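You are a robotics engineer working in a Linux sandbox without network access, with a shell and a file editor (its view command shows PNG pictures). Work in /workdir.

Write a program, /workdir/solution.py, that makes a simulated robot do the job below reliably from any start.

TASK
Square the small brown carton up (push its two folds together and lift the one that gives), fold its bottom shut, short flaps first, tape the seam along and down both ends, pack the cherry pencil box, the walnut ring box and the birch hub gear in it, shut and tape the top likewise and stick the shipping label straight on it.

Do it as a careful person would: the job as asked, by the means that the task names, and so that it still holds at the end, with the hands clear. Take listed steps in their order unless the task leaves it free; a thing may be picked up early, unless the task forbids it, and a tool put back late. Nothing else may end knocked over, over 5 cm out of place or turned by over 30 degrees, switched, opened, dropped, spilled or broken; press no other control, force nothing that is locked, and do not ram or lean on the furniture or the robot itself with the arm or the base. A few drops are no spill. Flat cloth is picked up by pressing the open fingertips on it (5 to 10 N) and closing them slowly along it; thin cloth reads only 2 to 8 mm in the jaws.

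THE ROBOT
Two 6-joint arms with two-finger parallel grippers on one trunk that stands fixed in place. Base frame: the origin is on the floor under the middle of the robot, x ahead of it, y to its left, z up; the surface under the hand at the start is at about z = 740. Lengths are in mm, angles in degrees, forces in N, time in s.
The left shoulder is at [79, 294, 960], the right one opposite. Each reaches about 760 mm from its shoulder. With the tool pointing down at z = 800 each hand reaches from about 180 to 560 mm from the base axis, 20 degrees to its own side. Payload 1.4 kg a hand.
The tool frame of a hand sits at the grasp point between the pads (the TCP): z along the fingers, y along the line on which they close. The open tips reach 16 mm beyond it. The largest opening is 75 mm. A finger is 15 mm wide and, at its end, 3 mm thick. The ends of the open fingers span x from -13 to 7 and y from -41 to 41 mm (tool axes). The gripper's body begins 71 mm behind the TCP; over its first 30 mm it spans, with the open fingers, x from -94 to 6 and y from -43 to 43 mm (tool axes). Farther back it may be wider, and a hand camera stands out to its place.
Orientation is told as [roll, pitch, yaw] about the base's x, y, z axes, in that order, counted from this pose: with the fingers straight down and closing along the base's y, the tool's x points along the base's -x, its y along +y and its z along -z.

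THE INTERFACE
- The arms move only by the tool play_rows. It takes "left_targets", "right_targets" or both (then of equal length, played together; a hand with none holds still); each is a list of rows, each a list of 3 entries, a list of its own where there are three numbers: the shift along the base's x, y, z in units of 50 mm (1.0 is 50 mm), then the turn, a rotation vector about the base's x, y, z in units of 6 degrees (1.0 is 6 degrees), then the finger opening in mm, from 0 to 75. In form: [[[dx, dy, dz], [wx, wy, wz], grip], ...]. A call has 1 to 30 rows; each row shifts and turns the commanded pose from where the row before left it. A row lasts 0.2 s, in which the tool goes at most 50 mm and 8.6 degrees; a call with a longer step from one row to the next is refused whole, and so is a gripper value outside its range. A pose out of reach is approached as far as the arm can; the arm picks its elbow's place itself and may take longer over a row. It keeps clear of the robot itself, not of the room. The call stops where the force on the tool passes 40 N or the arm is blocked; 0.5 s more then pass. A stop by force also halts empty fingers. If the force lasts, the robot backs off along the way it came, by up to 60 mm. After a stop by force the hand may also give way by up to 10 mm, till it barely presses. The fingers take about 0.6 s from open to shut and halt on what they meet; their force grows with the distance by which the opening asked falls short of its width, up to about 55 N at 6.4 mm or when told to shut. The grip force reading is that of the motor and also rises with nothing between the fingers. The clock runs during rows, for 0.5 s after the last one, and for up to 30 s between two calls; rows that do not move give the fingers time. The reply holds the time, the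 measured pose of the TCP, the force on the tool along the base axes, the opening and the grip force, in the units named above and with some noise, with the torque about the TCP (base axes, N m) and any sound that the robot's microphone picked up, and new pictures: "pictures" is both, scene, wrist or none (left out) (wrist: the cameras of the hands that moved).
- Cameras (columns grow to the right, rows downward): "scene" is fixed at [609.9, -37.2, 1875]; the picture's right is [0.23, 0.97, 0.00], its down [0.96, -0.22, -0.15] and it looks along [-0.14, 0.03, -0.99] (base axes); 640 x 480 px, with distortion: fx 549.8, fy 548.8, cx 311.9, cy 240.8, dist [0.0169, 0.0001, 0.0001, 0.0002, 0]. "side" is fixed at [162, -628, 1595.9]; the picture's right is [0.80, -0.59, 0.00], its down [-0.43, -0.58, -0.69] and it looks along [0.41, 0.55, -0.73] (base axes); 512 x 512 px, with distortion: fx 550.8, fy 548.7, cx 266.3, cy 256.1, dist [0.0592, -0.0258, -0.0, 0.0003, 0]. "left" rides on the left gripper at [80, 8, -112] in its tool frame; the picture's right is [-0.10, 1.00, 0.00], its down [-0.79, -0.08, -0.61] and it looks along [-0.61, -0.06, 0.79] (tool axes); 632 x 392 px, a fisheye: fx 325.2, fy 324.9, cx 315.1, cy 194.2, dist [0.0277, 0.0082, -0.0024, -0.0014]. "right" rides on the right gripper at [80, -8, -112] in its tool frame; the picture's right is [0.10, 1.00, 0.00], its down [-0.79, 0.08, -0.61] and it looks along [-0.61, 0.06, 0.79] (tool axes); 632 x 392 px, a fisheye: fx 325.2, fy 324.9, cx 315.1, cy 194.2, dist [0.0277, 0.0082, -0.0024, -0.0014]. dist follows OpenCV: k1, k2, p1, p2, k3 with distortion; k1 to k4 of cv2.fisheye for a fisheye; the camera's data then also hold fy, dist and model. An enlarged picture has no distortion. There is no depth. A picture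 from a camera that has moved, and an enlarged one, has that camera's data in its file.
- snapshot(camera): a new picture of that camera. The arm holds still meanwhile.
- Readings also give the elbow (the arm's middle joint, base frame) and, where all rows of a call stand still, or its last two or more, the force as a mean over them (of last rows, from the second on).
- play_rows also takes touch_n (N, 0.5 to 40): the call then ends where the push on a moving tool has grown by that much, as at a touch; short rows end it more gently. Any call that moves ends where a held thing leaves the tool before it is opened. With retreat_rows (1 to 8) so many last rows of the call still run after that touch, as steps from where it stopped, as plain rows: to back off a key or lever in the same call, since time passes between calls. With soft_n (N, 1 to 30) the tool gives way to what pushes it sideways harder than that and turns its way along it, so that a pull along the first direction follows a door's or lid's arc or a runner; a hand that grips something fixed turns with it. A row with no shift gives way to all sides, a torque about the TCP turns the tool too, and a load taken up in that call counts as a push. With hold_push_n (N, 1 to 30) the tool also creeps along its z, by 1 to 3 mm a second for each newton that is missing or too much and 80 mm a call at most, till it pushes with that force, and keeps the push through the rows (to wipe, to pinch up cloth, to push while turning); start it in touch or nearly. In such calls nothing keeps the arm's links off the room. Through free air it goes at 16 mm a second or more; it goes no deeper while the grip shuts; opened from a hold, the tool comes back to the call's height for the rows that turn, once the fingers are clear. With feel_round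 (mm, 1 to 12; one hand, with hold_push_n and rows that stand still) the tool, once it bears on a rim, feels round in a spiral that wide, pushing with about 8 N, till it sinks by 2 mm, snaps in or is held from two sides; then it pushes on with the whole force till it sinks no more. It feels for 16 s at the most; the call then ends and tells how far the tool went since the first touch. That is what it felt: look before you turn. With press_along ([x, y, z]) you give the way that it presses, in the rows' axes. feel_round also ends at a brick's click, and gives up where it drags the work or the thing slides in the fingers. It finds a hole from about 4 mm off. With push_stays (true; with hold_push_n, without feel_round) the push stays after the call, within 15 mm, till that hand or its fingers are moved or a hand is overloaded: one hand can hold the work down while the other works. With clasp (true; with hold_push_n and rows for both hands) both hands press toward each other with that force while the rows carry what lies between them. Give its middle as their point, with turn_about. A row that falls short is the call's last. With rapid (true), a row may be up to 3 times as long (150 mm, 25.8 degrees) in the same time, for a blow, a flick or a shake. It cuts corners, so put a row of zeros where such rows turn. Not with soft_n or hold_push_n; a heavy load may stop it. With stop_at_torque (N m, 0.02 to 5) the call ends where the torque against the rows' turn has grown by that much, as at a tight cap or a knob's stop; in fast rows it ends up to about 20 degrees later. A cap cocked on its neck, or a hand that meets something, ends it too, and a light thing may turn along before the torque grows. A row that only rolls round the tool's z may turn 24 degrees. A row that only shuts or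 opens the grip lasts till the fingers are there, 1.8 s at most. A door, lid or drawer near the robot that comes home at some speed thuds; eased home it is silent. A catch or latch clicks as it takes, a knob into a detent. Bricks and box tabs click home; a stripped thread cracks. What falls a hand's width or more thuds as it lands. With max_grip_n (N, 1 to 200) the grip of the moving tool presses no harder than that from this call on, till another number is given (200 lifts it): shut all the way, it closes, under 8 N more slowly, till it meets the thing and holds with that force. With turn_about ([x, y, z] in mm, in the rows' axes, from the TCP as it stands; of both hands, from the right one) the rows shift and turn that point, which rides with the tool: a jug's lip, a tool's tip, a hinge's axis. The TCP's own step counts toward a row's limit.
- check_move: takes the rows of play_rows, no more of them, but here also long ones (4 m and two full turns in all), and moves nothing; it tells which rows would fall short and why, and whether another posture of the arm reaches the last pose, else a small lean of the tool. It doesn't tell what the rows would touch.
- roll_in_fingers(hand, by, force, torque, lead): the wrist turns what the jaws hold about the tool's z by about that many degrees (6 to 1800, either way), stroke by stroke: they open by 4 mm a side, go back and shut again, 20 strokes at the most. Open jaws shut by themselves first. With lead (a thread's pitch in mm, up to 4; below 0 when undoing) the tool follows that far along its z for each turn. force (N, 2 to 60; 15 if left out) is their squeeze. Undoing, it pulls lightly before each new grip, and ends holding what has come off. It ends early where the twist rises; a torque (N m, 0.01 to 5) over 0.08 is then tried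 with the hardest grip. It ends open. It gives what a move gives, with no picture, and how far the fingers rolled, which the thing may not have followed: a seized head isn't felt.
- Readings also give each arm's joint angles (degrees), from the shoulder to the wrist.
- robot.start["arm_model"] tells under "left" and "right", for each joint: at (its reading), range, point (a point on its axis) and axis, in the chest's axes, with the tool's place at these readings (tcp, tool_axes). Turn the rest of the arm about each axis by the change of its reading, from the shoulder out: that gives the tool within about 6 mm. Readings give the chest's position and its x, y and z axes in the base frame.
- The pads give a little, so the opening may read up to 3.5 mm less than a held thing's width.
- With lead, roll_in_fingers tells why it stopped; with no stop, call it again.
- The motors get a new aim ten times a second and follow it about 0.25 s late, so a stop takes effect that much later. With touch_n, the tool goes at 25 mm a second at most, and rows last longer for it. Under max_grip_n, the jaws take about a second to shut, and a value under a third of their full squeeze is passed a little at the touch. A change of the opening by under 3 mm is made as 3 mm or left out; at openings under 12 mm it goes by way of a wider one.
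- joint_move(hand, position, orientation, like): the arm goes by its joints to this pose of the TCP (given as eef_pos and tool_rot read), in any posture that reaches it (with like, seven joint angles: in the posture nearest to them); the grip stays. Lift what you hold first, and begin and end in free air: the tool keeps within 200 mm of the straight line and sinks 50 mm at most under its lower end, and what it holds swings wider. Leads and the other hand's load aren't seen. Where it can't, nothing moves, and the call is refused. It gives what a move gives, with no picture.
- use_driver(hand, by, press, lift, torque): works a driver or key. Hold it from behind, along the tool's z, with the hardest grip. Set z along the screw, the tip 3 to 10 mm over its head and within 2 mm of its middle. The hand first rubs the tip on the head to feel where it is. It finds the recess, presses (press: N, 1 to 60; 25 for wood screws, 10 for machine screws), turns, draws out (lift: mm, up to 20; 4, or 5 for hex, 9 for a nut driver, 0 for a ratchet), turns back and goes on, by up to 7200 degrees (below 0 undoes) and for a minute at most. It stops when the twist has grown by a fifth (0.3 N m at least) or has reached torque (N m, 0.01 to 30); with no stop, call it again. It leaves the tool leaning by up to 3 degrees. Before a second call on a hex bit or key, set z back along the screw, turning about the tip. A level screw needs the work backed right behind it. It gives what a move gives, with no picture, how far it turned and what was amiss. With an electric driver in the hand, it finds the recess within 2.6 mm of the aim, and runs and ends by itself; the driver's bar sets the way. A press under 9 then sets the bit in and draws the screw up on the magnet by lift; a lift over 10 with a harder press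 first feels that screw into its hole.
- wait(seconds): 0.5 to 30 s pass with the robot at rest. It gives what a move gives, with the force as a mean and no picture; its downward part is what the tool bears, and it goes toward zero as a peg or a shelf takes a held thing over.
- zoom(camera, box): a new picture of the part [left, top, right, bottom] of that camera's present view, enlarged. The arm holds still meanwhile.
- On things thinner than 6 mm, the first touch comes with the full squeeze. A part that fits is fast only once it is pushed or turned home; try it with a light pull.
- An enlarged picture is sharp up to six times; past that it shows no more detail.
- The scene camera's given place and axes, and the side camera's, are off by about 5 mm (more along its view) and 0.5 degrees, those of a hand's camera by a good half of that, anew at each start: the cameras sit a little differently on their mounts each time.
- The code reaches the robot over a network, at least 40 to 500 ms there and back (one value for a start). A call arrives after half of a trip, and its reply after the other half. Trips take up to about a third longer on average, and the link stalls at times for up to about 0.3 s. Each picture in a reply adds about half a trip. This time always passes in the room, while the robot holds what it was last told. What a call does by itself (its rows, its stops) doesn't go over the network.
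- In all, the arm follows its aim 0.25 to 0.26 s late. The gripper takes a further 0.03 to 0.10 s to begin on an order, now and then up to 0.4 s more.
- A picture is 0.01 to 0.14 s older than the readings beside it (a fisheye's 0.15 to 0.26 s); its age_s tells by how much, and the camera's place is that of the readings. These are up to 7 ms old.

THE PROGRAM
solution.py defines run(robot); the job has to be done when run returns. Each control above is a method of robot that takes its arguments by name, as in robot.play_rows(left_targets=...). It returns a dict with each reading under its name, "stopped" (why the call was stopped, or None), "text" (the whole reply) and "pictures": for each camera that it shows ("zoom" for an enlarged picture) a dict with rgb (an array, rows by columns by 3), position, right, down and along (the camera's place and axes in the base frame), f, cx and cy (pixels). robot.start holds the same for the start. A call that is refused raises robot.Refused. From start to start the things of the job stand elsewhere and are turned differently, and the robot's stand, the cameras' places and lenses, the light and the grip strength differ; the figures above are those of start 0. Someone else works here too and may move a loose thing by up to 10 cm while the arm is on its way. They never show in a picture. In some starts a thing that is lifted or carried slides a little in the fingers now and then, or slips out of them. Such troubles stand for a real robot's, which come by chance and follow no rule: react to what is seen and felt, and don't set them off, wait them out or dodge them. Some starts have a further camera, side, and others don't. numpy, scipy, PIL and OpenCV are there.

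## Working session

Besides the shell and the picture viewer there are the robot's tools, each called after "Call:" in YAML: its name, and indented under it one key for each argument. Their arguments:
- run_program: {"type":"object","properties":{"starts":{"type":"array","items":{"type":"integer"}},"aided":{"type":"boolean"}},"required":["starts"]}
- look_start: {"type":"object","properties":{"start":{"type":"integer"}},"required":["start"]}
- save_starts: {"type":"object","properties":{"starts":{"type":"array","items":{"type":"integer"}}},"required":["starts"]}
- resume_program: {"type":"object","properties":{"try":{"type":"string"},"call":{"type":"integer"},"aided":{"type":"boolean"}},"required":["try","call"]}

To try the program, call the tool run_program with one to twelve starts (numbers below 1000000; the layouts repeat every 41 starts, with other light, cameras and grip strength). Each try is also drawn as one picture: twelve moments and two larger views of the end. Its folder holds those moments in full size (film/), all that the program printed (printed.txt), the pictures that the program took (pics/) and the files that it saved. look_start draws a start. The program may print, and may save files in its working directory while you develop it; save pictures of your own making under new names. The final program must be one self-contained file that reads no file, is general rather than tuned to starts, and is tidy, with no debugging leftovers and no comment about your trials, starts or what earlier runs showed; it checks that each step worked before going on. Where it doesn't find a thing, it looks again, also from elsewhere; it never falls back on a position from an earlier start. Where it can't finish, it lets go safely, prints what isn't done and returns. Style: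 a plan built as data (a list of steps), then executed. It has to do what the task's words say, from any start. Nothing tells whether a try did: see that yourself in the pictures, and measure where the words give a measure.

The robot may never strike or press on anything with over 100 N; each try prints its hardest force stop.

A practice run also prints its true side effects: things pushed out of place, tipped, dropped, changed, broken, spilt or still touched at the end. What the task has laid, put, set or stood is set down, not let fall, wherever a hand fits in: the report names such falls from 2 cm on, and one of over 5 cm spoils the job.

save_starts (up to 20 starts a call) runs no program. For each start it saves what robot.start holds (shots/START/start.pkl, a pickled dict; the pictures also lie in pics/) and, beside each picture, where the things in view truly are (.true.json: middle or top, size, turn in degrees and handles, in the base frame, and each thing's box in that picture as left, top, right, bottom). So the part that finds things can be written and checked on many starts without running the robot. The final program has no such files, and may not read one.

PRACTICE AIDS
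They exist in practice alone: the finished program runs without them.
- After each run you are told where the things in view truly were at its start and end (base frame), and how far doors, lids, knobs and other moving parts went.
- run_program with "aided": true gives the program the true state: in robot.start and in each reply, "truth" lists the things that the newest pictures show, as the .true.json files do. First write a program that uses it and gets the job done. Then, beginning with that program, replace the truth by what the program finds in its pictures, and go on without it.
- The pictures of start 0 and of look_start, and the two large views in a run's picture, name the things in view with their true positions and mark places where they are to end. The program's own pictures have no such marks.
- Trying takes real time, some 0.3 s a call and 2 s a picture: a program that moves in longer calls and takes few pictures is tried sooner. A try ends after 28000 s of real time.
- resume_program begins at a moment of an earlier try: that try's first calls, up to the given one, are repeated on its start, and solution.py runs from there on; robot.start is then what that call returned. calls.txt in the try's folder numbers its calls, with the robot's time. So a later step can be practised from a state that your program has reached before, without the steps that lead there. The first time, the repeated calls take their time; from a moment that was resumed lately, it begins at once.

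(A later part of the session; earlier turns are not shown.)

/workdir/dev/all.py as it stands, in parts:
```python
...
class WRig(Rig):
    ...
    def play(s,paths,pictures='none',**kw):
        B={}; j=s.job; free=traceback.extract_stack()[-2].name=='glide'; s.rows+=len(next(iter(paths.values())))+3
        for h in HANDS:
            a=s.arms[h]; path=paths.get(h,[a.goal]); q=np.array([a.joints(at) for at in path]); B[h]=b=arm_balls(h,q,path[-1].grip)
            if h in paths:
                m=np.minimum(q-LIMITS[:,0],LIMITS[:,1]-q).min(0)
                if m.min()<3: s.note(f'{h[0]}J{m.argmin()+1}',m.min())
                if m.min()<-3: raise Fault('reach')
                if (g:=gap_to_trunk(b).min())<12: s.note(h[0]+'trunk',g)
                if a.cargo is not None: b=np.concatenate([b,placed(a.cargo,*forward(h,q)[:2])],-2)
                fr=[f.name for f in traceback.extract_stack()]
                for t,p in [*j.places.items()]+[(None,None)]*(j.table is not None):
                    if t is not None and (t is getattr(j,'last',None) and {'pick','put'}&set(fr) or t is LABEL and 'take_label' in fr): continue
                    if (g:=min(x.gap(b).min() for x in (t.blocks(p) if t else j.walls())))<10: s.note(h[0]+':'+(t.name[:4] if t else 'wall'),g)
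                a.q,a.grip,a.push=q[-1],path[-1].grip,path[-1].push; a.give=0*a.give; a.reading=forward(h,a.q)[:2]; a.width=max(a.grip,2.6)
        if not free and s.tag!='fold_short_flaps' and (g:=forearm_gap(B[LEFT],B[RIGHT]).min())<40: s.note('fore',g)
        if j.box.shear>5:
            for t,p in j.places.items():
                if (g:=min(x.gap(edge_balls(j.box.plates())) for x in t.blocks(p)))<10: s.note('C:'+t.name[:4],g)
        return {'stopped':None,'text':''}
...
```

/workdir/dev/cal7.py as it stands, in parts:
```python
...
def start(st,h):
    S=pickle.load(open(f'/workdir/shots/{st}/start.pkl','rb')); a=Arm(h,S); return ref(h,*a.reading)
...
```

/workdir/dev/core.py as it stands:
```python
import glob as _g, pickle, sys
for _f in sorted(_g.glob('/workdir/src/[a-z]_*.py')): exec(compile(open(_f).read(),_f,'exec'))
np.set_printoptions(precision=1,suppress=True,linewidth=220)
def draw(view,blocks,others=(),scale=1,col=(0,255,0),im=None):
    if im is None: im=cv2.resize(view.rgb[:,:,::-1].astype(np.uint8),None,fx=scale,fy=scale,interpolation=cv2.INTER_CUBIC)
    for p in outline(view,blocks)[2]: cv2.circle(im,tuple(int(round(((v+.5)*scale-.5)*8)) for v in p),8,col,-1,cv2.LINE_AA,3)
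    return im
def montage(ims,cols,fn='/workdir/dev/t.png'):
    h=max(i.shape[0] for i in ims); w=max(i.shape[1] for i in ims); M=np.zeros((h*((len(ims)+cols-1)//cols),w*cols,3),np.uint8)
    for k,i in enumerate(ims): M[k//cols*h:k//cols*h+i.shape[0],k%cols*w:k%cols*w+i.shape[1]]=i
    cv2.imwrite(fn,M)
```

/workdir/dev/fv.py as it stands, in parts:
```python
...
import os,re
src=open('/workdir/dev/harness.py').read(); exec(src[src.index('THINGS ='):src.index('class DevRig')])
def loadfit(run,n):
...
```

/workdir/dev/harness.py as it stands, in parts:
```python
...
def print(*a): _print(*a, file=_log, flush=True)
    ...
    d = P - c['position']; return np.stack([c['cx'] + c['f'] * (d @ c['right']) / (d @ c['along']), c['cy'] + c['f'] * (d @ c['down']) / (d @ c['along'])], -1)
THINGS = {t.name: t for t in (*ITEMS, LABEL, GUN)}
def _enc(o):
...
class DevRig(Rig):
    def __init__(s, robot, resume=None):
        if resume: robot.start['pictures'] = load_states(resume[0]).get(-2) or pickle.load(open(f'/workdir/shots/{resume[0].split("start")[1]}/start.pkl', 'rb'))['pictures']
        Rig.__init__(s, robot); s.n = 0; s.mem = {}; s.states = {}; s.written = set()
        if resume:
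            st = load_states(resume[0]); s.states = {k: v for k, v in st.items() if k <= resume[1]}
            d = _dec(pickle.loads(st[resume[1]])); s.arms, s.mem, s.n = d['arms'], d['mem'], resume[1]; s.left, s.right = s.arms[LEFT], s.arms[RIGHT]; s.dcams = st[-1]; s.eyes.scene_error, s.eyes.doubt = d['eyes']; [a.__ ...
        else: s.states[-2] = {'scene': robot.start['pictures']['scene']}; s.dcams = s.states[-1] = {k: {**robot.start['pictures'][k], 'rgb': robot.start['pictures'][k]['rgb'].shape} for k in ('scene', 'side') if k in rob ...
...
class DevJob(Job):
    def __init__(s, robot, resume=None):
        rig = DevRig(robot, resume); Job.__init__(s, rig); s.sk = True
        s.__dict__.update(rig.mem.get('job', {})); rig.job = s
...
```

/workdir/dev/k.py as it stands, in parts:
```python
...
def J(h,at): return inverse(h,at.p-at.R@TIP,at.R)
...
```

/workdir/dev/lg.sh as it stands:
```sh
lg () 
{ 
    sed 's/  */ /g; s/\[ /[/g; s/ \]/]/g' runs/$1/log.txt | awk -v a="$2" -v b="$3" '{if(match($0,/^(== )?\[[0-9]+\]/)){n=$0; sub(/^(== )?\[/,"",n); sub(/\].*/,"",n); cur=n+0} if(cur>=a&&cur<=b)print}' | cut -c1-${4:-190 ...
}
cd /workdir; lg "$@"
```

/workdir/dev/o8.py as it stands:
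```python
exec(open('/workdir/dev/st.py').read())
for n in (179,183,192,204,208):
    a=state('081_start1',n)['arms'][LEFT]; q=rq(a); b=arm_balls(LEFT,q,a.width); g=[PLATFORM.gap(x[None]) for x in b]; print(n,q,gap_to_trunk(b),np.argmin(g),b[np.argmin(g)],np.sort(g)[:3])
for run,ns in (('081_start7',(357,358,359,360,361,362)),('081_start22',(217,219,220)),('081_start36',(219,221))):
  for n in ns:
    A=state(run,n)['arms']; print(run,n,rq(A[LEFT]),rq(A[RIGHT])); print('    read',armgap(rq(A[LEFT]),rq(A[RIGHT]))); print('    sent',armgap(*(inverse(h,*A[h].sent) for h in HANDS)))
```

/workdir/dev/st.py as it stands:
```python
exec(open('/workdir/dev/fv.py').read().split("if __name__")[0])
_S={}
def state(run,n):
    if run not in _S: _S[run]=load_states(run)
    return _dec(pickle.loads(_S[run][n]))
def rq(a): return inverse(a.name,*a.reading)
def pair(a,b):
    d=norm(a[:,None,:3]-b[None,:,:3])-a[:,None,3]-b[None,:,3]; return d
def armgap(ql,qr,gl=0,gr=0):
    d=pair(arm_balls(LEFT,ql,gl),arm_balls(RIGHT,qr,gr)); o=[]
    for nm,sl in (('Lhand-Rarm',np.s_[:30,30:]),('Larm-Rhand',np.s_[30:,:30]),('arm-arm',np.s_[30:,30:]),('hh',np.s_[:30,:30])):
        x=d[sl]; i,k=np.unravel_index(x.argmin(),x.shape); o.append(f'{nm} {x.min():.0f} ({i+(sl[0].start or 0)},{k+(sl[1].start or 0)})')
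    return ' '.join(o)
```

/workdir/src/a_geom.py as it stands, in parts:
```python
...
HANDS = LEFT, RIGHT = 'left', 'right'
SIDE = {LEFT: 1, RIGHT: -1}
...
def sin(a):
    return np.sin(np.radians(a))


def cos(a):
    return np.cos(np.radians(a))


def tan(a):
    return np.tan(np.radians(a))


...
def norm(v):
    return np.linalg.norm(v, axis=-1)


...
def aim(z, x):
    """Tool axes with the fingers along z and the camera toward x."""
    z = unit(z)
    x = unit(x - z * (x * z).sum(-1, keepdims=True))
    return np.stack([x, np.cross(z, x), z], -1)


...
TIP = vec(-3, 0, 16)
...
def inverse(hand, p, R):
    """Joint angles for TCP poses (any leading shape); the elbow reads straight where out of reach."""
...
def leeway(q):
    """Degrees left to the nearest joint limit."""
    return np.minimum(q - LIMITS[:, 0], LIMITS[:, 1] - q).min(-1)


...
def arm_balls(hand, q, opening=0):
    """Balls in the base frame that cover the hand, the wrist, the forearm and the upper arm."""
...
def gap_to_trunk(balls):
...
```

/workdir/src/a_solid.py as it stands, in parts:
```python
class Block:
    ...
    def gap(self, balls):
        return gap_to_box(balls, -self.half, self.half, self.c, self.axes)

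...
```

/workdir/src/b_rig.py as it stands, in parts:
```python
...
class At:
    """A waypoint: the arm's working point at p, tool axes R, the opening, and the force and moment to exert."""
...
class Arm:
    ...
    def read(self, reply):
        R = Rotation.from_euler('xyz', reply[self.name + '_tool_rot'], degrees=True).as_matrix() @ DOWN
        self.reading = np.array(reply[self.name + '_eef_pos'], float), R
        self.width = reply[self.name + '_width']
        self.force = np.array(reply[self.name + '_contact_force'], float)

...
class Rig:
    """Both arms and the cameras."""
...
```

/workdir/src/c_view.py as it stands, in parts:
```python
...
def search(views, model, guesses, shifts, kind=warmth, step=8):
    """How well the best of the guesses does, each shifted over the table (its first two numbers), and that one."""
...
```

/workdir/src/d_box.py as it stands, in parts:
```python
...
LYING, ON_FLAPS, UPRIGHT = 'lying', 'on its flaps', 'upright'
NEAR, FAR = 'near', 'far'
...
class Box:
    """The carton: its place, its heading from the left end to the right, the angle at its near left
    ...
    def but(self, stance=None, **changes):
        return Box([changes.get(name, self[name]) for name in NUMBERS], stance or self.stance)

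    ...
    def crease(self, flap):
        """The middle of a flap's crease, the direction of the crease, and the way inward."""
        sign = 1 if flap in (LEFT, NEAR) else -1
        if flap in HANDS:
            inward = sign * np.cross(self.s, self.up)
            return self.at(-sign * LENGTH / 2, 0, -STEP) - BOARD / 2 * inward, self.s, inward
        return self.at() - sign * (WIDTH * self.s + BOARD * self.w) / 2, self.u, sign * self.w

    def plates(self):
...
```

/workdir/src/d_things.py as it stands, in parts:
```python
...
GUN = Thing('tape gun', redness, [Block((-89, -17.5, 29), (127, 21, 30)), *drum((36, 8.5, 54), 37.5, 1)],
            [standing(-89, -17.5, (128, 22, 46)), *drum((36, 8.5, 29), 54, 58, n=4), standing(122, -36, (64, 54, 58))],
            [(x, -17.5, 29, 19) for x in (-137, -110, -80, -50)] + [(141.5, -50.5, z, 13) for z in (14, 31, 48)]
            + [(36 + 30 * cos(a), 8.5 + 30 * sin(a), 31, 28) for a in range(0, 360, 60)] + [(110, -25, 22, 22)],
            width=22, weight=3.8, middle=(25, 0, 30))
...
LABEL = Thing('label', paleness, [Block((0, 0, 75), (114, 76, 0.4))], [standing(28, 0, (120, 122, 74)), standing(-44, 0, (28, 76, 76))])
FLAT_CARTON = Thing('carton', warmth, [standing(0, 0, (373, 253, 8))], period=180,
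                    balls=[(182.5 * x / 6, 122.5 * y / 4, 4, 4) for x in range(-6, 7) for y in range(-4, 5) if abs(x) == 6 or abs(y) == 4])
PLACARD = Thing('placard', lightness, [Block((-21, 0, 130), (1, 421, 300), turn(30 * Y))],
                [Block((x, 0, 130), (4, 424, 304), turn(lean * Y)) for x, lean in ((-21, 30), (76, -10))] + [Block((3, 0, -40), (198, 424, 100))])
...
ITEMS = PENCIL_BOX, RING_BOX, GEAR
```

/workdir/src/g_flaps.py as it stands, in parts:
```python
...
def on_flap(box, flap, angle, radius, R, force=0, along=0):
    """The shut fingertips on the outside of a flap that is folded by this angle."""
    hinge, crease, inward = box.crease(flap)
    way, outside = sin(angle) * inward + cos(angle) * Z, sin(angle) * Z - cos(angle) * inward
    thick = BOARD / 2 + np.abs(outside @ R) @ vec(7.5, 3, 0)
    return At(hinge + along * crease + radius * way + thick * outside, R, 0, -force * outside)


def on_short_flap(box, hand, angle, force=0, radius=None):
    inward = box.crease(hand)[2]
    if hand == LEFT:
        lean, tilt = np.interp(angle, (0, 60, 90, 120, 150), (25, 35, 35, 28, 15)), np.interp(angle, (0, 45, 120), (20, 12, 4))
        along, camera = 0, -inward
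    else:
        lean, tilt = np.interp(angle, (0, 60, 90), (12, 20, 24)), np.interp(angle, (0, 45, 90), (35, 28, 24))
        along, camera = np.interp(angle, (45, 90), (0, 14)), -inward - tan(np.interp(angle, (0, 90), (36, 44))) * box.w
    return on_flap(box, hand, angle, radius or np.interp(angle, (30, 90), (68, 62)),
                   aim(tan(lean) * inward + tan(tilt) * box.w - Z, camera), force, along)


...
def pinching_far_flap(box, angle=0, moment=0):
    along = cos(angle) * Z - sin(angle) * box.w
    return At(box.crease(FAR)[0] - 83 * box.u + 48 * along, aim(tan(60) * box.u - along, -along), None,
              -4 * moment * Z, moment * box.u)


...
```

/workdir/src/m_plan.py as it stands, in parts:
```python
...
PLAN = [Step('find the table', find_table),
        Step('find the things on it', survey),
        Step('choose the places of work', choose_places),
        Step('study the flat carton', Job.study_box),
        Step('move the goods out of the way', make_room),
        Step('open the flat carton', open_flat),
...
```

```bash
cd /workdir && python3 - <<'E'
import re
s=open('dev/harness.py').read()
s=s.replace("THINGS = {t.name: t for t in (*ITEMS, LABEL, GUN)}","THINGS = {t.name: t for t in (*ITEMS, LABEL, GUN, PLACARD, FLAT_CARTON)}")
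s=s.replace("""        Rig.__init__(s, robot); s.n = 0;""","""        for h in HANDS:
            for k, v in (('_tool_rot', [0, 0, 0]), ('_eef_pos', [400, 300 * SIDE[h], 900]), ('_width', 0), ('_contact_force', [0, 0, 0])): robot.start.setdefault(h + k, v)
        Rig.__init__(s, robot); s.n = 0;""")
s+='''def which(robot, *cands):
    import re
    t = robot.start.get('clock')
    if t is None: t = float(re.search(r'clock:? *([\\d.]+)', robot.start['text']).group(1))
    def at(c): return float([l for l in open(f'/workdir/runs/{c[0]}/calls.txt') if l.split()[0] == str(c[1])][0].split()[1])
    return min(cands, key=lambda c: abs(at(c) - t))
def step_of(text, k=0): return [i for i, s in enumerate(PLAN) if text in s.text][k]
'''
open('dev/harness.py','w').write(s)
E
head -5 dev/fv.py; python3 dev/o8.py
```

```text
# view the pictures of a logged fit: fv.py run call [call..]
exec(open('/workdir/dev/core.py').read())
import os,re
src=open('/workdir/dev/harness.py').read(); exec(src[src.index('THINGS ='):src.index('class DevRig')])
def loadfit(run,n):
179 [ 73.3  15.2 149.  -35.6 118.2 -43.8] 7.982483934503449 10 [183.  -16.6 863.3  16. ] [ 8.  13.2 13.6]
183 [ 73.5  14.7 148.6 -36.6 118.9 -43.6] 3.7927691956650946 10 [178.2 -22.4 862.7  16. ] [ 3.8 10.7 12.3]
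192 [ 72.7  17.8 146.9 -36.7 118.5 -42.6] 12.928963551545237 10 [189.9 -26.2 860.7  16. ] [12.9 14.5 15.9]
204 [ 72.4  16.4 148.2 -35.7 117.3 -43.7] 10.847474530807705 10 [187.9 -18.4 860.1  16. ] [10.8 12.4 15.3]
208 [ 72.4  16.2 147.6 -36.6 117.9 -43.5] 6.6481039200966165 10 [184.1 -23.9 858.3  16. ] [ 6.6  9.6 16.2]
081_start7 357 [48.2 20.5 94.4 31.1 98.  -4.9] [ 20.4  36.4  69.2  65.6  59.4 -69.2]
    read Lhand-Rarm 87 (15,32) Larm-Rhand 65 (30,16) arm-arm 58 (30,32) hh 22 (13,16)
    sent Lhand-Rarm 108 (16,32) Larm-Rhand 52 (30,16) arm-arm 60 (30,32) hh 36 (16,16)
081_start7 358 [48.2 20.5 94.4 31.1 98.  -4.9] [ 20.4  36.4  69.2  65.6  59.4 -69.2]
    read Lhand-Rarm 87 (15,32) Larm-Rhand 65 (30,16) arm-arm 58 (30,32) hh 22 (13,16)
    sent Lhand-Rarm 108 (16,32) Larm-Rhand 52 (30,16) arm-arm 60 (30,32) hh 36 (16,16)
081_start7 359 [47.4 31.6 85.4 47.1 94.5 -3.2] [ 20.8  36.3  70.2  64.2  59.  -69.3]
    read Lhand-Rarm 101 (25,32) Larm-Rhand 1 (30,16) arm-arm 34 (30,32) hh 32 (16,13)
    sent Lhand-Rarm 105 (25,32) Larm-Rhand -13 (30,16) arm-arm 45 (30,32) hh 49 (25,16)
081_start7 360 [47.4 31.6 85.4 47.3 94.5 -3.2] [ 20.8  36.3  70.3  64.2  59.  -69.3]
    read Lhand-Rarm 101 (25,32) Larm-Rhand 1 (30,16) arm-arm 34 (30,32) hh 32 (16,13)
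    sent Lhand-Rarm 101 (25,32) Larm-Rhand 1 (30,16) arm-arm 34 (30,32) hh 32 (16,13)
081_start7 361 [47.4 31.7 85.2 47.6 94.6 -3.1] [ 20.8  36.3  70.2  64.3  59.  -69.4]
    read Lhand-Rarm 101 (25,32) Larm-Rhand 1 (30,16) arm-arm 34 (30,32) hh 32 (16,13)
    sent Lhand-Rarm 104 (25,32) Larm-Rhand 2 (30,16) arm-arm 36 (30,32) hh 34 (16,13)
081_start7 362 [47.4 31.7 85.3 47.6 94.5 -3.1] [ 20.8  36.3  70.2  64.3  59.  -69.4]
    read Lhand-Rarm 102 (25,32) Larm-Rhand 1 (30,16) arm-arm 34 (30,32) hh 33 (16,13)
    sent Lhand-Rarm 154 (25,32) Larm-Rhand 13 (30,16) arm-arm 92 (30,32) hh 75 (15,3)
081_start22 217 [ 50.5  17.9  99.7  23.6 100.4  -2.2] [ 22.2  38.2  68.   61.8  62.1 -68.5]
    read Lhand-Rarm 78 (16,32) Larm-Rhand 83 (30,25) arm-arm 57 (30,36) hh 32 (13,16)
    sent Lhand-Rarm 95 (16,32) Larm-Rhand 78 (30,16) arm-arm 62 (30,36) hh 39 (16,16)
081_start22 219 [49.4 31.3 88.9 44.3 96.4  0. ] [ 22.8  38.   67.9  61.5  60.7 -67.7]
    read Lhand-Rarm 102 (25,32) Larm-Rhand 16 (30,16) arm-arm 37 (30,32) hh 44 (16,16)
    sent Lhand-Rarm 111 (25,32) Larm-Rhand 13 (30,16) arm-arm 50 (30,32) hh 64 (16,7)
081_start22 220 [49.4 31.3 88.9 44.3 96.4  0. ] [ 22.8  38.   67.9  61.5  60.7 -67.7]
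    read Lhand-Rarm 102 (25,32) Larm-Rhand 16 (30,16) arm-arm 37 (30,32) hh 44 (16,16)
    sent Lhand-Rarm 111 (25,32) Larm-Rhand 13 (30,16) arm-arm 50 (30,32) hh 64 (16,7)
081_start36 219 [47.9 18.5 98.6 25.9 96.  -4.3] [ 21.1  34.4  72.9  58.8  59.9 -67.4]
    read Lhand-Rarm 85 (15,32) Larm-Rhand 69 (30,16) arm-arm 61 (30,31) hh 23 (13,16)
    sent Lhand-Rarm 102 (15,32) Larm-Rhand 57 (30,16) arm-arm 60 (30,32) hh 33 (16,16)
081_start36 221 [47.1 32.4 86.6 46.8 93.2 -2.2] [ 21.4  34.7  73.   58.4  59.1 -67.4]
    read Lhand-Rarm 101 (25,32) Larm-Rhand -6 (30,16) arm-arm 35 (30,32) hh 42 (16,13)
    sent Lhand-Rarm 104 (25,32) Larm-Rhand -3 (30,16) arm-arm 41 (30,32) hh 56 (25,16)
```

```bash
cd /workdir && bash dev/lg.sh 081_start22 209 245 170; echo; bash dev/lg.sh 081_start36 211 250 170 | head -70
```

```text
== [209] 11 fold the bottom's short flaps in t=376.2
[215] fit True [428.5 -56.8 -42.1 84.5 23.4 24.8 -1.2 -7.4] d=[-3.5 -1.8 -3.1 2.] cnt=[[213, 202], [119, 115], [125, 95]] |s|=2.6 err [-4.9 -0.5 0.5] -0.1 tips [-2.1 1.4 
 C [377.0, -108.0, 866.0] yaw -42.0 tilt 90 bbf=-7 fbf=-2 lbf=22 rbf=22 btf=1 ltf=-1 rtf=1 bw=95 lw=85 rw=85
[217] 92 t=394.9
 l p=[391.8 -28.8 915.6] e=[4.1 -0.9 -1.4] er=[0.3 -0.8 0.4] F=[0.1 -0.6 5.] w=0.0 q=[50 17 101 29 97 -2]
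 r p=[474.2 -85.8 907.9] e=[-5.4 -9.6 -8.8] er=[-2.3 1.7 -0.2] F=[-5.9 -1.8 0.4] w=0.0 q=[22 38 69 60 59 -66]
 C [381.0, -106.0, 866.0] yaw -41.0 tilt 90 bbf=-7 fbf=-2 lbf=96 rbf=104 btf=2 ltf=-1 rtf=1 bw=93 lw=87 rw=87
[219] 156 t=398.1
 l p=[357.8 2.1 852.1] e=[-10.5 8.8 -7.9] er=[2.3 2.2 -0.] F=[-2.3 1.7 0.9] w=0.0 q=[49 30 89 46 94 0]
 r p=[471. -76.7 911.5] e=[-8.5 -0.5 -5.2] er=[-0.9 2.1 0.1] F=[-0.4 1. -0.1] w=0.0 q=[22 38 69 60 59 -66]
 C [374.0, -93.0, 866.0] yaw -43.0 tilt 90 bbf=-7 fbf=-2 lbf=163 rbf=102 ftf=0 ltf=-1 rtf=1 bw=93 lw=87 rw=87
== [222] 12 fold the bottom's near long flap over them t=403.3
[226] fit True [424. -38.7 -43.2 88.4 88.6 90.2 -1.2 -7.6] d=[-4.5 18. -1.1 4.] cnt=[[233, 188], [126, 120]] |s|=2.0 err [-5.8 -0.1 0.5] -0.2 tips [-0.9 -0.6 -0.6] [0.1 0
 C [376.0, -93.0, 866.0] yaw -43.0 tilt 90 bbf=-7 fbf=-1 lbf=98 rbf=98 btf=2 ftf=0 rtf=1 bw=93 lw=87 rw=87
[228] pinch t=412.8
 l p=[424.1 75.7 968.] e=[2.5 -1.4 3.4] er=[-0.6 -0.7 -0.] F=[-2.7 0.5 0.1] w=2.8 q=[25 -8 134 -4 71 -3]
[232] far t=421.2
 l p=[389.7 36.5 943.6] e=[1.7 -4.8 4.8] er=[-1.2 -0.1 -0.2] F=[-1.1 -0.5 6.6] w=2.8 q=[61 8 149 -48 134 -53]
 r p=[475.1 -117. 1021.3] e=[-1.5 -2.1 -0.1] er=[-0.3 -0. -0.5] F=[5.2 1.7 3.1] w=0.0 q=[20 20 74 61 65 -78]
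 C [380.0, -96.0, 867.0] yaw -43.0 tilt 89 bbf=62 fbf=-7 lbf=88 rbf=89 btf=2 ftf=-1 ltf=-1 bw=93 lw=87 rw=87
[237] fit True [430. -42.9 -42.9 87.7 89.1 86.9 -7.4 62.8] d=[6. -4.1 0.3 -0.7] cnt=[[221, 219], [148, 125]] |s|=2.1 err [-4.2 -0.8 -0.5] 0.1 tips [-0.3 0.3 0.] [-2.9 -0.
 C [380.0, -96.0, 867.0] yaw -43.0 tilt 89 bbf=62 fbf=-7 lbf=88 rbf=89 btf=2 ftf=-1 ltf=-1 bw=93 lw=87 rw=87
[239] near (25, 63) t=431.6
 l p=[400.5 45.2 942.9] e=[6.2 8.9 4.1] er=[-1. -0.6 2.8] F=[2.4 9.8 3.6] w=2.8 q=[61 9 147 -48 134 -53]
 r p=[389.3 -97.4 981.6] e=[-2.4 -17.6 0.4] er=[-3.3 0.3 -1.5] F=[-8.5 -11.3 4.2] w=0.0 q=[23 13 93 48 60 -11]
 C [404.0, -85.0, 866.0] yaw -37.0 tilt 90 bbf=62 fbf=-4 lbf=88 rbf=89 btf=2 ftf=-5 ltf=-1 bw=93 lw=87 rw=87
[241] near (50, 46) t=433.9
 l p=[409.2 58.6 955.6] e=[9.3 16.2 5.2] er=[2.1 -2.3 4.] F=[2.5 5.4 -0.2] w=2.8 q=[55 -1 143 -27 122 -37]
 r p=[405.8 -81.7 944.5] e=[-6.2 -19.4 -18.8] er=[-5.1 2.9 -1.6] F=[-7.7 -6.2 0.5] w=0.0 q=[23 19 91 43 58 -9]
 C [417.0, -79.0, 870.0] yaw -34.0 tilt 91 bbf=50 fbf=9 lbf=87 rbf=88 btf=2 ftf=-1 ltf=-1 bw=91 lw=89 rw=89
Could not fold the bottom's near long flap over them: the near flap does not give.
== GAVE UP

== [211] 11 fold the bottom's short flaps in t=366.1
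[217] fit True [428.9 -56.1 -42.3 84.4 25. 24.5 -1.2 -8.3] d=[-3.1 -1.1 -3.3 2.8] cnt=[[200, 199], [126, 119], [129, 85]] |s|=2.1 err [-1.8 0.5 0.5] -0.3 tips [-1.1 1. -0
 C [374.0, -108.0, 866.0] yaw -42.0 tilt 90 bbf=-8 fbf=-1 lbf=22 rbf=23 ftf=2 ltf=-1 rtf=1 bw=96 lw=84 rw=84
[219] 92 t=382.5
 l p=[393.2 -27.3 917.7] e=[5. -0.1 0.7] er=[-0.2 -1.5 0.6] F=[1.1 -0.3 6.7] w=0.0 q=[48 19 98 30 96 -4]
 r p=[472.1 -86.5 911.7] e=[-7.9 -10.8 -5.] er=[-2. 1.9 -0.8] F=[-3.9 -2.2 2.1] w=0.0 q=[21 35 73 59 59 -66]
 C [380.0, -109.0, 866.0] yaw -42.0 tilt 90 bbf=-8 fbf=-2 lbf=90 rbf=99 ftf=-0 ltf=-1 rtf=1 bw=93 lw=87 rw=87
[221] 156 t=385.3
 l p=[362. 0.4 855.5] e=[-6.9 6.2 -4.6] er=[1.8 1. -0.1] F=[-1.4 2.5 0.2] w=0.0 q=[47 32 86 47 94 -2]
 r p=[471.1 -82.1 910.2] e=[-8.9 -6.3 -6.5] er=[-1.4 2.1 -0.3] F=[-6.3 -3.3 2.3] w=0.0 q=[21 35 73 59 59 -66]
 C [379.0, -106.0, 866.0] yaw -42.0 tilt 90 bbf=-8 fbf=-2 lbf=165 rbf=100 ftf=-0 ltf=-1 rtf=1 bw=93 lw=87 rw=87
== [224] 12 fold the bottom's near long flap over them t=390.1
[228] fit True [429.1 -49.5 -41.9 86.4 88.4 90. -1.4 -9.2] d=[0.2 6.7 0.4 2.] cnt=[[206, 189], [95, 81]] |s|=1.7 err [-5.4 1.9 0.5] 0.1 tips [-1.2 -1.2 0.2] [0.1 -0.2 0.]
 C [380.0, -105.0, 866.0] yaw -42.0 tilt 90 bbf=-8 fbf=-1 lbf=98 rbf=99 btf=2 ftf=-0 rtf=1 bw=93 lw=87 rw=87
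[230] pinch t=398.7
 l p=[428.3 65.3 964.9] e=[1.3 -0.1 0.5] er=[-0.2 -0.4 0.3] F=[-2.4 2.1 -0.6] w=2.5 q=[25 -4 128 -3 71 -1]
[234] far t=406.6
 l p=[391.9 21.4 942.9] e=[-1.5 -6.4 4.1] er=[-1.7 0.1 -1.1] F=[-1.6 0.3 6.5] w=2.8 q=[60 12 142 -46 134 -53]
 r p=[482.3 -122.7 1020.9] e=[-1. 0.7 -0.5] er=[0.3 0.4 -0.2] F=[4.1 1.1 1.4] w=0.0 q=[17 19 75 63 63 -81]
 C [379.0, -109.0, 867.0] yaw -43.0 tilt 88 bbf=60 fbf=-9 lbf=88 rbf=89 btf=1 ftf=-2 ltf=-1 bw=92 lw=88 rw=88
[239] fit True [431.4 -55.4 -43.1 88.7 88.7 86.2 -1.6 61.5] d=[2.3 -5.9 -1.2 2.3] cnt=[[202, 172], [94, 66]] |s|=2.4 err [-1. -0.1 -0.5] -0.1 tips [-0.1 0.4 0.] [-3.1 -0.
 C [379.0, -110.0, 867.0] yaw -43.0 tilt 88 bbf=60 fbf=-10 lbf=88 rbf=89 btf=1 ftf=-2 ltf=-1 bw=92 lw=88 rw=88
[241] near (25, 63) t=415.7
 l p=[400. 31.4 943.3] e=[4.9 6.6 4.5] er=[-1.7 -0.9 2.1] F=[3.8 8.9 4.3] w=2.5 q=[60 12 142 -46 133 -54]
 r p=[388.5 -110.2 979.1] e=[-5.4 -17.1 -2.1] er=[-3.2 1.2 -1.7] F=[-11.4 -11.1 2.9] w=0.0 q=[20 10 96 49 59 -14]
 C [401.0, -96.0, 866.0] yaw -36.0 tilt 88 bbf=61 fbf=-6 lbf=88 rbf=89 btf=1 ftf=-6 ltf=-1 bw=93 lw=87 rw=87
[243] near (50, 46) t=417.6
 l p=[407. 47. 953.6] e=[6.3 16.2 3.2] er=[2.2 -2.3 3.9] F=[2.9 5.3 0.3] w=2.8 q=[54 2 139 -26 121 -37]
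 r p=[410.9 -90.2 950.1] e=[-3.4 -14.5 -13.2] er=[-3.1 2. -1.3] F=[-5.4 -6.5 2.4] w=0.0 q=[20 15 95 44 57 -12]
 C [409.0, -86.0, 870.0] yaw -34.0 tilt 90 bbf=50 fbf=9 lbf=88 rbf=88 btf=1 ftf=-0 ltf=-1 bw=92 lw=88 rw=88
[245] near (93, 44) t=419.9
 l p=[410.9 52.3 955.4] e=[9.4 20.6 3.9] er=[1.8 -2. 4.7] F=[1.1 3.5 0.] w=2.8 q=[54 1 138 -25 120 -35]
 r p=[416.7 -91.7 917.8] e=[-13.5 -15.4 -3.2] er=[-3.1 2.9 -1.1] F=[-4.9 -5.7 11.3] w=0.0 q=[17 21 99 35 52 -11]
 C [416.0, -83.0, 870.0] yaw -33.0 tilt 90 bbf=48 fbf=9 lbf=88 rbf=88 ftf=-3 ltf=-1 rtf=1 bw=91 lw=89 rw=89
== [246] 13 fold the bottom's far long flap and hold both t=None
```

```bash
cd /workdir && cat dev/k.py | head -30; cat > dev/o9.py <<'E'
exec(open('/workdir/dev/core.py').read())
def q_of(h,at): return inverse(h,at.p-at.R@TIP,at.R)
def pf(box,angle,lean,u,r=48):
    along=cos(angle)*Z-sin(angle)*box.w
    return At(box.crease(FAR)[0]+u*box.u+r*along,aim(tan(lean)*box.u-along,-along))
def hullpts(at,opening=3):
    body=np.array([(x,y,z) for x in np.linspace(-94,6,8) for y in np.linspace(-43,43,7) for z in (-71,-86,-101)])
    fin=np.array([(x*t+(1-t)*x2,s*y,z) for z,(x,x2),y in ((16,(-10,4),4),(-15,(-22,5),14),(-35,(-41,6),21),(-55,(-60,7),29),(-71,(-90,7),29)) for t in (0,.5,1) for s in (-1,1)])
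    P=np.vstack([body,fin]); return np.c_[at.p+(P-TIP)@at.R.T,np.zeros(len(P))]
for st in (ON_FLAPS,UPRIGHT):
  for lean,u in ((60,-83),(66,-85),(70,-85),(75,-86),(80,-86)):
    o=[]
    for x,y in ((402,-35),(402,-75),(432,-55),(442,-35),(442,-75)):
        lee=tr=ng=99
        for yaw in (-36,-44):
          for a in (0,30,50,63,68):
            b=Box((x,y,yaw,90,90,90,0,a),st); at=pf(b,a,lean,u); q=q_of(LEFT,at); lee=min(lee,leeway(q),leeway(q_of(LEFT,At(at.p-65*at.R[:,2],at.R))) if a==0 else 99); tr=min(tr,gap_to_trunk(arm_balls(LEFT,q,3)))
            ng=min(ng,min(b.but(near=n).plates()[5].gap(hullpts(at)) for n in (0,15,30)))
        o.append(f'lee {lee:.0f} tr {tr:.0f} near {ng:.0f}')
    print(st[:3],lean,' | '.join(o),q)
E
python3 dev/o9.py
```

```text
exec(open('/workdir/dev/core.py').read())
def J(h,at): return inverse(h,at.p-at.R@TIP,at.R)
def rep(h,path,grip=0):
    q=np.array([J(h,a) for a in path]); m=np.minimum(q-LIMITS[:,0],LIMITS[:,1]-q).min(0); B=arm_balls(h,q,grip)
    return f"{m.min():4.0f}(J{m.argmin()+1}) t{gap_to_trunk(B).min():4.0f}"
def lee(h,path): return leeway(np.array([J(h,a) for a in path])).min()
def B0(x=420,y=15,yaw=-70,shear=90,st=ON_FLAPS,f=(0,0,0,0)): return Box((x,y,yaw,shear,*f),st)
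on  60 lee 24 tr 54 near 4 | lee 28 tr 56 near 4 | lee 31 tr 56 near 4 | lee 28 tr 56 near 4 | lee 33 tr 58 near 4 [ 59.9  20.2 138.5 -53.8 133.1 -60.4]
on  66 lee 19 tr 53 near 18 | lee 25 tr 55 near 18 | lee 23 tr 56 near 18 | lee 22 tr 56 near 18 | lee 25 tr 57 near 18 [ 58.2  19.8 143.5 -62.5 126.1 -63.3]
on  70 lee 15 tr 53 near 23 | lee 19 tr 55 near 23 | lee 18 tr 56 near 23 | lee 16 tr 56 near 23 | lee 20 tr 57 near 23 [ 56.7  20.2 146.2 -67.8 121.  -64.8]
on  75 lee 8 tr 52 near 31 | lee 12 tr 55 near 31 | lee 11 tr 56 near 31 | lee 10 tr 56 near 31 | lee 14 tr 58 near 31 [ 54.6  20.9 149.3 -74.1 114.4 -66.2]
on  80 lee 1 tr 42 near 39 | lee 5 tr 56 near 39 | lee 5 tr 57 near 39 | lee 4 tr 57 near 39 | lee 8 tr 58 near 39 [ 52.1  22.3 151.6 -80.  107.3 -67.1]
upr 60 lee 8 tr 19 near 4 | lee 16 tr 19 near 4 | lee 12 tr 28 near 4 | lee 9 tr 30 near 4 | lee 16 tr 32 near 4 [ 59.9  37.6 138.9 -71.6 133.1 -60.4]
upr 66 lee -4 tr 12 near 18 | lee 5 tr 12 near 18 | lee 2 tr 18 near 18 | lee -0 tr 20 near 18 | lee 7 tr 21 near 18 [ 58.2  39.1 143.1 -81.3 126.1 -63.3]
upr 70 lee -11 tr 8 near 23 | lee -2 tr 8 near 23 | lee -4 tr 12 near 23 | lee -6 tr 14 near 23 | lee 1 tr 16 near 23 [ 56.7  40.6 145.1 -87.1 121.  -64.8]
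upr 75 lee -19 tr 1 near 31 | lee -10 tr 1 near 31 | lee -11 tr 5 near 31 | lee -13 tr 6 near 31 | lee -6 tr 7 near 31 [ 54.6  42.7 147.4 -94.  114.4 -66.2]
upr 80 lee -27 tr -6 near 39 | lee -17 tr -6 near 39 | lee -17 tr -3 near 39 | lee -20 tr -3 near 39 | lee -12 tr -2 near 39 [  52.1   45.1  148.9 -100.1  107.3  -67.1]
```

```bash
cd /workdir && cat > dev/o10.py <<'E'
exec(open('/workdir/dev/k.py').read())
def simgap(ql,qr,gl=0,gr=0):
    a,b=arm_balls(LEFT,ql,gl),arm_balls(RIGHT,qr,gr)
    d=norm(a[...,:,None,:3]-b[...,None,:,:3])-a[...,:,None,3]-b[...,None,:,3]
    return d[...,30:,:30].min(),d[...,:30,30:].min(),d[...,30:,30:].min(),d[...,:30,:30].min()
def rhold(box,lean,tilt,cam,r,along,angle=92):
    inward=box.crease(RIGHT)[2]
    return on_flap(box,RIGHT,angle,r,aim(tan(lean)*inward+tan(tilt)*box.w-Z,-inward-tan(cam)*box.w),0,along)
def lfold(box,angle,l150=15,tilt=4,cam=0,along=0):
    inward=box.crease(LEFT)[2]; lean=np.interp(angle,(90,120,150),(35,(35+l150)/2+3,l150))
    return on_flap(box,LEFT,angle,62,aim(tan(lean)*inward+tan(tilt)*box.w-Z,-inward+tan(cam)*box.w),0,along)
def pf(box,angle,lean=64,u=-87,r=48):
    along=cos(angle)*Z-sin(angle)*box.w
    return At(box.crease(FAR)[0]+u*box.u+r*along,aim(tan(lean)*box.u-along,-along))
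def ev(rp,lp={}):
    G=[];lee=99;pl=99;lpl=99;P=[]
    for st in (ON_FLAPS,UPRIGHT):
      for x,y,yaw in ((402,-35,-42),(402,-75,-42),(432,-55,-42),(442,-35,-39),(442,-75,-44)):
        b=Box((x,y,yaw,88,90,90,0,0),st); qr=J(RIGHT,rhold(b,*rp)); ql=np.array([J(LEFT,lfold(b,a,**lp)) for a in (110,130,156,164)])
        G.append(simgap(ql,qr)); P.append(simgap(np.array([J(LEFT,pf(b,a)) for a in (0,44)]),qr)); lee=min(lee,leeway(qr),leeway(ql).min())
        B=arm_balls(RIGHT,qr)[2:]; B=B[[0,1,*range(2,len(B))]]
        pl=min(pl,*(b.but(far=a).plates()[k].gap(B) for a in (0,48) for k in (5,7)))
        lpl=min(lpl,*(b.plates()[k].gap(arm_balls(LEFT,ql)[:,2:]).min() for k in (4,5,6,7)))
    print(rp,lp,'fold',np.min(G,0),'pinch',np.min(P,0),f'lee {lee:.0f} rplates {pl:.0f} lplates {lpl:.0f}',qr)
if __name__=='__main__':
  for rp in ((24,24,44,62,14),(32,24,44,62,14),(32,24,44,54,14),(38,24,44,56,10),(32,18,44,56,5),(32,24,60,56,5),(32,24,30,56,14),(32,30,44,56,14),(40,24,50,56,8)): ev(rp)
  for lp in (dict(l150=22),dict(tilt=-4),dict(tilt=12),dict(along=12),dict(cam=15),dict(cam=-15)): ev((32,24,44,56,14),lp)
E
python3 dev/o10.py
```

```text
(24, 24, 44, 62, 14) {} fold [ -8.3 100.4  39.1  28.4] pinch [180.6 175.5 188.7 118.2] lee 19 rplates -5 lplates 19 [ 17.9  40.9  78.5  49.5  59.1 -70.2]
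(32, 24, 44, 62, 14) {} fold [  8.2 117.4  59.   46.4] pinch [198.4 189.5 196.6 133.1] lee 6 rplates -5 lplates 19 [ 15.4  47.   68.9  59.2  52.3 -71.7]
(32, 24, 44, 54, 14) {} fold [ 15.4 124.4  66.5  54.2] pinch [205.9 189.3 200.1 140.8] lee 3 rplates -5 lplates 19 [ 14.6  48.3  66.6  60.9  52.2 -72.8]
(38, 24, 44, 56, 10) {} fold [ 22.  116.7  75.9  61.7] pinch [212.7 183.  209.2 138.3] lee -13 rplates -1 lplates 19 [ 12.9  53.4  58.9  69.4  47.6 -74.1]
(32, 18, 44, 56, 5) {} fold [  8.1 110.1  67.3  50. ] pinch [198.5 174.2 197.4 137.5] lee -15 rplates -1 lplates 19 [ 15.1  52.5  58.5  70.4  54.5 -72.9]
(32, 24, 60, 56, 5) {} fold [ 31.7 124.2  73.2  66.4] pinch [221.3 189.7 204.2 141. ] lee 1 rplates 0 lplates 19 [ 13.7  49.6  64.9  62.   52.2 -55.2]
(32, 24, 30, 56, 14) {} fold [  3.2 117.2  58.8  41.8] pinch [193.  196.2 200.6 131.5] lee 9 rplates -4 lplates 19 [ 15.   44.8  72.8  58.   52.3 -89.4]
(32, 30, 44, 56, 14) {} fold [  8.2 116.5  60.5  49.3] pinch [199.1 197.2 207.8 138.6] lee 19 rplates -0 lplates 19 [ 14.   42.1  78.6  49.2  50.2 -72.9]
(40, 24, 50, 56, 8) {} fold [ 23.3 121.5  80.9  58.3] pinch [213.3 185.7 211.  133.5] lee -18 rplates -2 lplates 19 [ 12.2  57.1  53.   74.1  46.2 -67.5]
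(32, 24, 44, 56, 14) {'l150': 22} fold [ 38.3 126.7  84.7  57. ] pinch [204.  189.4 199.2 139. ] lee 4 rplates -5 lplates 19 [ 14.8  47.9  67.2  60.5  52.3 -72.5]
(32, 24, 44, 56, 14) {'tilt': -4} fold [ 10.6 121.6  68.9  52.7] pinch [204.  189.4 199.2 139. ] lee 4 rplates -5 lplates 23 [ 14.8  47.9  67.2  60.5  52.3 -72.5]
(32, 24, 44, 56, 14) {'tilt': 12} fold [ 25.6 117.4  58.3  50.4] pinch [204.  189.4 199.2 139. ] lee 4 rplates -5 lplates 2 [ 14.8  47.9  67.2  60.5  52.3 -72.5]
(32, 24, 44, 56, 14) {'along': 12} fold [ 10.3 123.2  65.7  52.2] pinch [204.  189.4 199.2 139. ] lee 4 rplates -5 lplates 25 [ 14.8  47.9  67.2  60.5  52.3 -72.5]
(32, 24, 44, 56, 14) {'cam': 15} fold [ 19.1 117.9  66.   48.7] pinch [204.  189.4 199.2 139. ] lee 4 rplates -5 lplates -0 [ 14.8  47.9  67.2  60.5  52.3 -72.5]
(32, 24, 44, 56, 14) {'cam': -15} fold [ 11.7 117.5  66.4  50.8] pinch [204.  189.4 199.2 139. ] lee 4 rplates -5 lplates 21 [ 14.8  47.9  67.2  60.5  52.3 -72.5]
```

```bash
cd /workdir && python3 - <<'E'
s=open('src/g_flaps.py').read()
s=s.replace("""        lean, tilt = np.interp(angle, (0, 60, 90), (12, 20, 24)), np.interp(angle, (0, 45, 90), (35, 28, 24))
        along, camera = np.interp(angle, (45, 90), (0, 14)), -inward - tan(np.interp(angle, (0, 90), (36, 44))) * box.w
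    return on_flap(box, hand, angle, radius or np.interp(angle, (30, 90), (68, 62)),""","""        lean, tilt = np.interp(angle, (0, 60, 90), (12, 20, 28)), np.interp(angle, (0, 45, 90), (35, 28, 27))
        along, camera = np.interp(angle, (45, 90), (0, 10)), -inward - tan(np.interp(angle, (0, 90), (38, 60))) * box.w
    return on_flap(box, hand, angle, radius or np.interp(angle, (30, 90), (68, 59 + 3 * SIDE[hand])),""")
s=s.replace("box.crease(FAR)[0] - 83 * box.u + 48 * along, aim(tan(60) * box.u - along, -along)","box.crease(FAR)[0] - 87 * box.u + 48 * along, aim(tan(64) * box.u - along, -along)")
open('src/g_flaps.py','w').write(s)
E
cat > dev/o11.py <<'E'
exec(open('/workdir/dev/o10.py').read().split("if __name__")[0])
for st in (ON_FLAPS,UPRIGHT):
  for x,y,yaw in ((402,-35,-42),(402,-75,-42),(432,-55,-42),(442,-35,-39),(442,-75,-44)):
    b=Box((x,y,yaw,88,90,90,0,0),st); o=[]
    for a in (0,25,45,70,92,130,160):
        ql,qr=J(LEFT,on_short_flap(b,LEFT,a)),J(RIGHT,on_short_flap(b,RIGHT,min(a,92))); B=arm_balls(RIGHT,qr)
        g=[[b.but(far=f).plates()[k].gap(x[None]) for x in B] for f,k in ((0,5),(48*(a>90),7))]
        o.append(f'{a}: {min(simgap(ql,qr)[:3]):.0f} l{min(leeway(ql),leeway(qr)):.0f} n{min(g[0]):.0f}({np.argmin(g[0])}) f{min(g[1]):.0f}({np.argmin(g[1])})')
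    print(st[:2],' | '.join(o),'far',rep(LEFT,[pinching_far_flap(b,62)]))
E
python3 dev/o11.py
```

```text
on 0: 114 l32 n38(5) f72(0) | 25: 87 l32 n41(5) f70(0) | 45: 72 l30 n37(9) f68(2) | 70: 75 l31 n26(22) f54(6) | 92: 87 l29 n20(27) f1(4) | 130: 40 l29 n20(27) f1(4) | 160: 25 l29 n20(27) f1(4) far   22(J3) t  61
on 0: 107 l28 n38(5) f72(0) | 25: 85 l30 n41(5) f70(0) | 45: 71 l28 n37(9) f68(2) | 70: 75 l29 n26(22) f54(6) | 92: 87 l26 n20(27) f1(4) | 130: 42 l26 n20(27) f1(4) | 160: 27 l26 n20(27) f1(4) far   31(J3) t  63
on 0: 111 l31 n38(5) f72(0) | 25: 86 l27 n41(5) f70(0) | 45: 72 l25 n37(9) f68(2) | 70: 75 l25 n26(22) f54(6) | 92: 86 l22 n20(27) f1(4) | 130: 40 l22 n20(27) f1(4) | 160: 24 l22 n20(27) f1(4) far   30(J3) t  63
on 0: 109 l30 n38(5) f72(0) | 25: 85 l24 n41(5) f70(0) | 45: 72 l21 n37(9) f68(2) | 70: 75 l20 n26(22) f54(6) | 92: 86 l16 n20(27) f1(4) | 130: 40 l16 n20(27) f1(4) | 160: 25 l16 n20(27) f1(4) far   29(J3) t  63
on 0: 111 l31 n38(5) f72(0) | 25: 86 l27 n41(5) f70(0) | 45: 72 l24 n37(9) f68(2) | 70: 75 l24 n26(22) f54(6) | 92: 86 l21 n20(27) f1(4) | 130: 40 l21 n20(27) f1(4) | 160: 24 l21 n20(27) f1(4) far   34(J3) t  64
up 0: 114 l37 n38(5) f72(0) | 25: 87 l48 n41(5) f70(0) | 45: 72 l46 n37(9) f68(2) | 70: 75 l46 n26(22) f54(6) | 92: 87 l44 n20(27) f1(4) | 130: 40 l44 n20(27) f1(4) | 160: 25 l44 n20(27) f1(4) far   10(J4) t  32
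up 0: 112 l32 n38(5) f72(0) | 25: 85 l42 n41(5) f70(0) | 45: 71 l44 n37(9) f68(2) | 70: 75 l44 n26(22) f54(6) | 92: 88 l41 n20(27) f1(4) | 130: 42 l41 n20(27) f1(4) | 160: 27 l41 n20(27) f1(4) far   18(J4) t  32
up 0: 112 l33 n38(5) f72(0) | 25: 86 l44 n41(5) f70(0) | 45: 72 l41 n37(9) f68(2) | 70: 75 l41 n26(22) f54(6) | 92: 86 l37 n20(27) f1(4) | 130: 40 l37 n20(27) f1(4) | 160: 24 l37 n20(27) f1(4) far   15(J4) t  40
up 0: 112 l33 n38(5) f72(0) | 25: 85 l40 n41(5) f70(0) | 45: 72 l37 n37(9) f68(2) | 70: 75 l36 n26(22) f54(6) | 92: 86 l32 n20(27) f1(4) | 130: 40 l32 n20(27) f1(4) | 160: 25 l32 n20(27) f1(4) far   14(J4) t  41
up 0: 112 l32 n38(5) f72(0) | 25: 86 l43 n41(5) f70(0) | 45: 72 l40 n37(9) f68(2) | 70: 75 l40 n26(22) f54(6) | 92: 86 l36 n20(27) f1(4) | 130: 40 l36 n20(27) f1(4) | 160: 24 l36 n20(27) f1(4) far   17(J4) t  45
```

```bash
cd /workdir && bash dev/lg.sh 081_start1 150 210 200 | grep -v "^ C" | head -50
```

```text
[153] fit True [400.3 -1.1 -89.6 2. 0. 0. 0. 0.] d=[-0.1 0. 0.1 0.] cnt=[[219, 196], [100, 98], [98, 89]] |s|=2.3 err [-3.3 0.8 -0.5] 0.4 tips [-1.2 1.4 -1.] [-0.1 -1.9 0.3]
[158] fit True [400.3 -0.4 -89.6 2. 0. 0. 0. 0.] d=[0. 0.7 -0. 0.] cnt=[[205, 187], [87, 87], [78, 72]] |s|=1.1 err [-3.3 1.5 -0.5] 0.4 tips [-0.4 -0.1 -0.] [-0.2 -0.2 -0.1]
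touch left -0.8037352267116376
touch right -2.2383896519052087
[164] pushed t=281.4
 l p=[398.9 196.7 742.3] e=[0.1 0.8 0.6] er=[0.1 0.1 -0.] F=[-0.5 9.6 21.7] w=0.0 q=[5 43 106 29 68 6]
 r p=[405.6 -183.7 746.1] e=[4.1 -3.2 2.1] er=[-0.6 -0.8 -0.3] F=[-4.1 -25.8 2.5] w=0.0 q=[19 42 101 37 90 18]
[166] up t=287.1
 l p=[398.9 196.5 742.4] e=[0.1 0.6 0.7] er=[-0. 0.1 -0.1] F=[0.6 10.8 21.4] w=0.0 q=[5 43 106 29 68 6]
 r p=[400.1 -48.5 877.3] e=[-0.5 -3.1 4.9] er=[-0.6 -0.3 -0.2] F=[3.6 -1.1 2.] w=0.0 q=[30 35 82 55 76 30]
[173] fit True [397.4 15.6 -90. 30.8 0.5 0.3 -0.1 0.2] d=[-2.8 -0.7 -0.4 4.8] cnt=[[197, 169], [96, 76], [83, 72]] |s|=1.8 err [-2.6 2. -0.5] -0.0 tips [-0.3 -0. -0.] [0.2 0.1 -0.2]
== [173] 6 stand it bottom up t=None
[178] fit True [397.1 15.8 -90. 31.2 0.7 1. -0.2 -0.3] d=[-0.3 0.2 -0. 0.4] cnt=[[178, 150], [54, 54]] |s|=1.5 err [-2.9 1.9 -0.5] -0.0 tips [1.3 -0.1 1.7] [-0.1 0.1 -0.1]
 [179] >> ["left hand out of reach, approached as far as the arm can: row 2 (row 2: the arm would meet the robot's body; short by 12.0 mm and 0.0 degrees)"]
Could not stand it bottom up: the move was cut short: out of reach.
 [183] >> ["left hand out of reach, approached as far as the arm can: row 1 (row 1: the arm would meet the robot's body; short by 19.0 mm and 2.0 degrees)"]
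The left hand is not clear: the move was cut short: out of reach.
[186] fit True [401.9 15.1 -88.9 31.2 0.9 1.3 0.1 -0.2] d=[4.7 -0.7 1.2 0.] cnt=[[199, 173]] |s|=0.3 err [-2.4 1.2 -0.5] 0.1 tips [-0.1 0.1 0.] [-0.1 0.1 -0.]
[190] fit True [401.9 15.5 -88.8 30.9 1.1 1.6 0.2 -0.6] d=[0.1 0.4 0. -0.3] cnt=[[185, 158], [56, 56]] |s|=1.6 err [-2.4 1.8 -0.5] 0.2 tips [0.8 -0.2 1.9] [-0. 0.4 -0.1]
 [192] >> ["left hand out of reach, approached as far as the arm can: row 1 (row 1: the arm would meet the robot's body; short by 3.0 mm and 1.0 degrees)"]
Could not stand it bottom up: the move was cut short: out of reach.
[199] fit True [401.9 15.5 -88.9 31.2 1.1 1.7 0.5 -0.5] d=[-0. 0. -0. 0.3] cnt=[[201, 175]] |s|=0.3 err [-2.4 1.6 -0.5] 0.1 tips [0. 0. 0.] [-0. 0. -0.]
[203] fit True [401.9 15.5 -88.8 31. 1.1 1.8 0.5 -0.8] d=[-0. 0.1 0. -0.2] cnt=[[182, 155], [54, 54]] |s|=1.5 err [-2.4 1.8 -0.5] 0.2 tips [0.7 -0.5 1.7] [-0. 0.1 -0.]
 [204] >> ["left hand out of reach, approached as far as the arm can: row 2 (row 2: the arm would meet the robot's body; short by 12.0 mm and 0.0 degrees)"]
Could not stand it bottom up: the move was cut short: out of reach.
 [208] >> ["left hand out of reach, approached as far as the arm can: row 1 (row 1: the arm would meet the robot's body; short by 21.0 mm and 1.0 degrees)"]
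The left hand is not clear: the move was cut short: out of reach.
== GAVE UP
```

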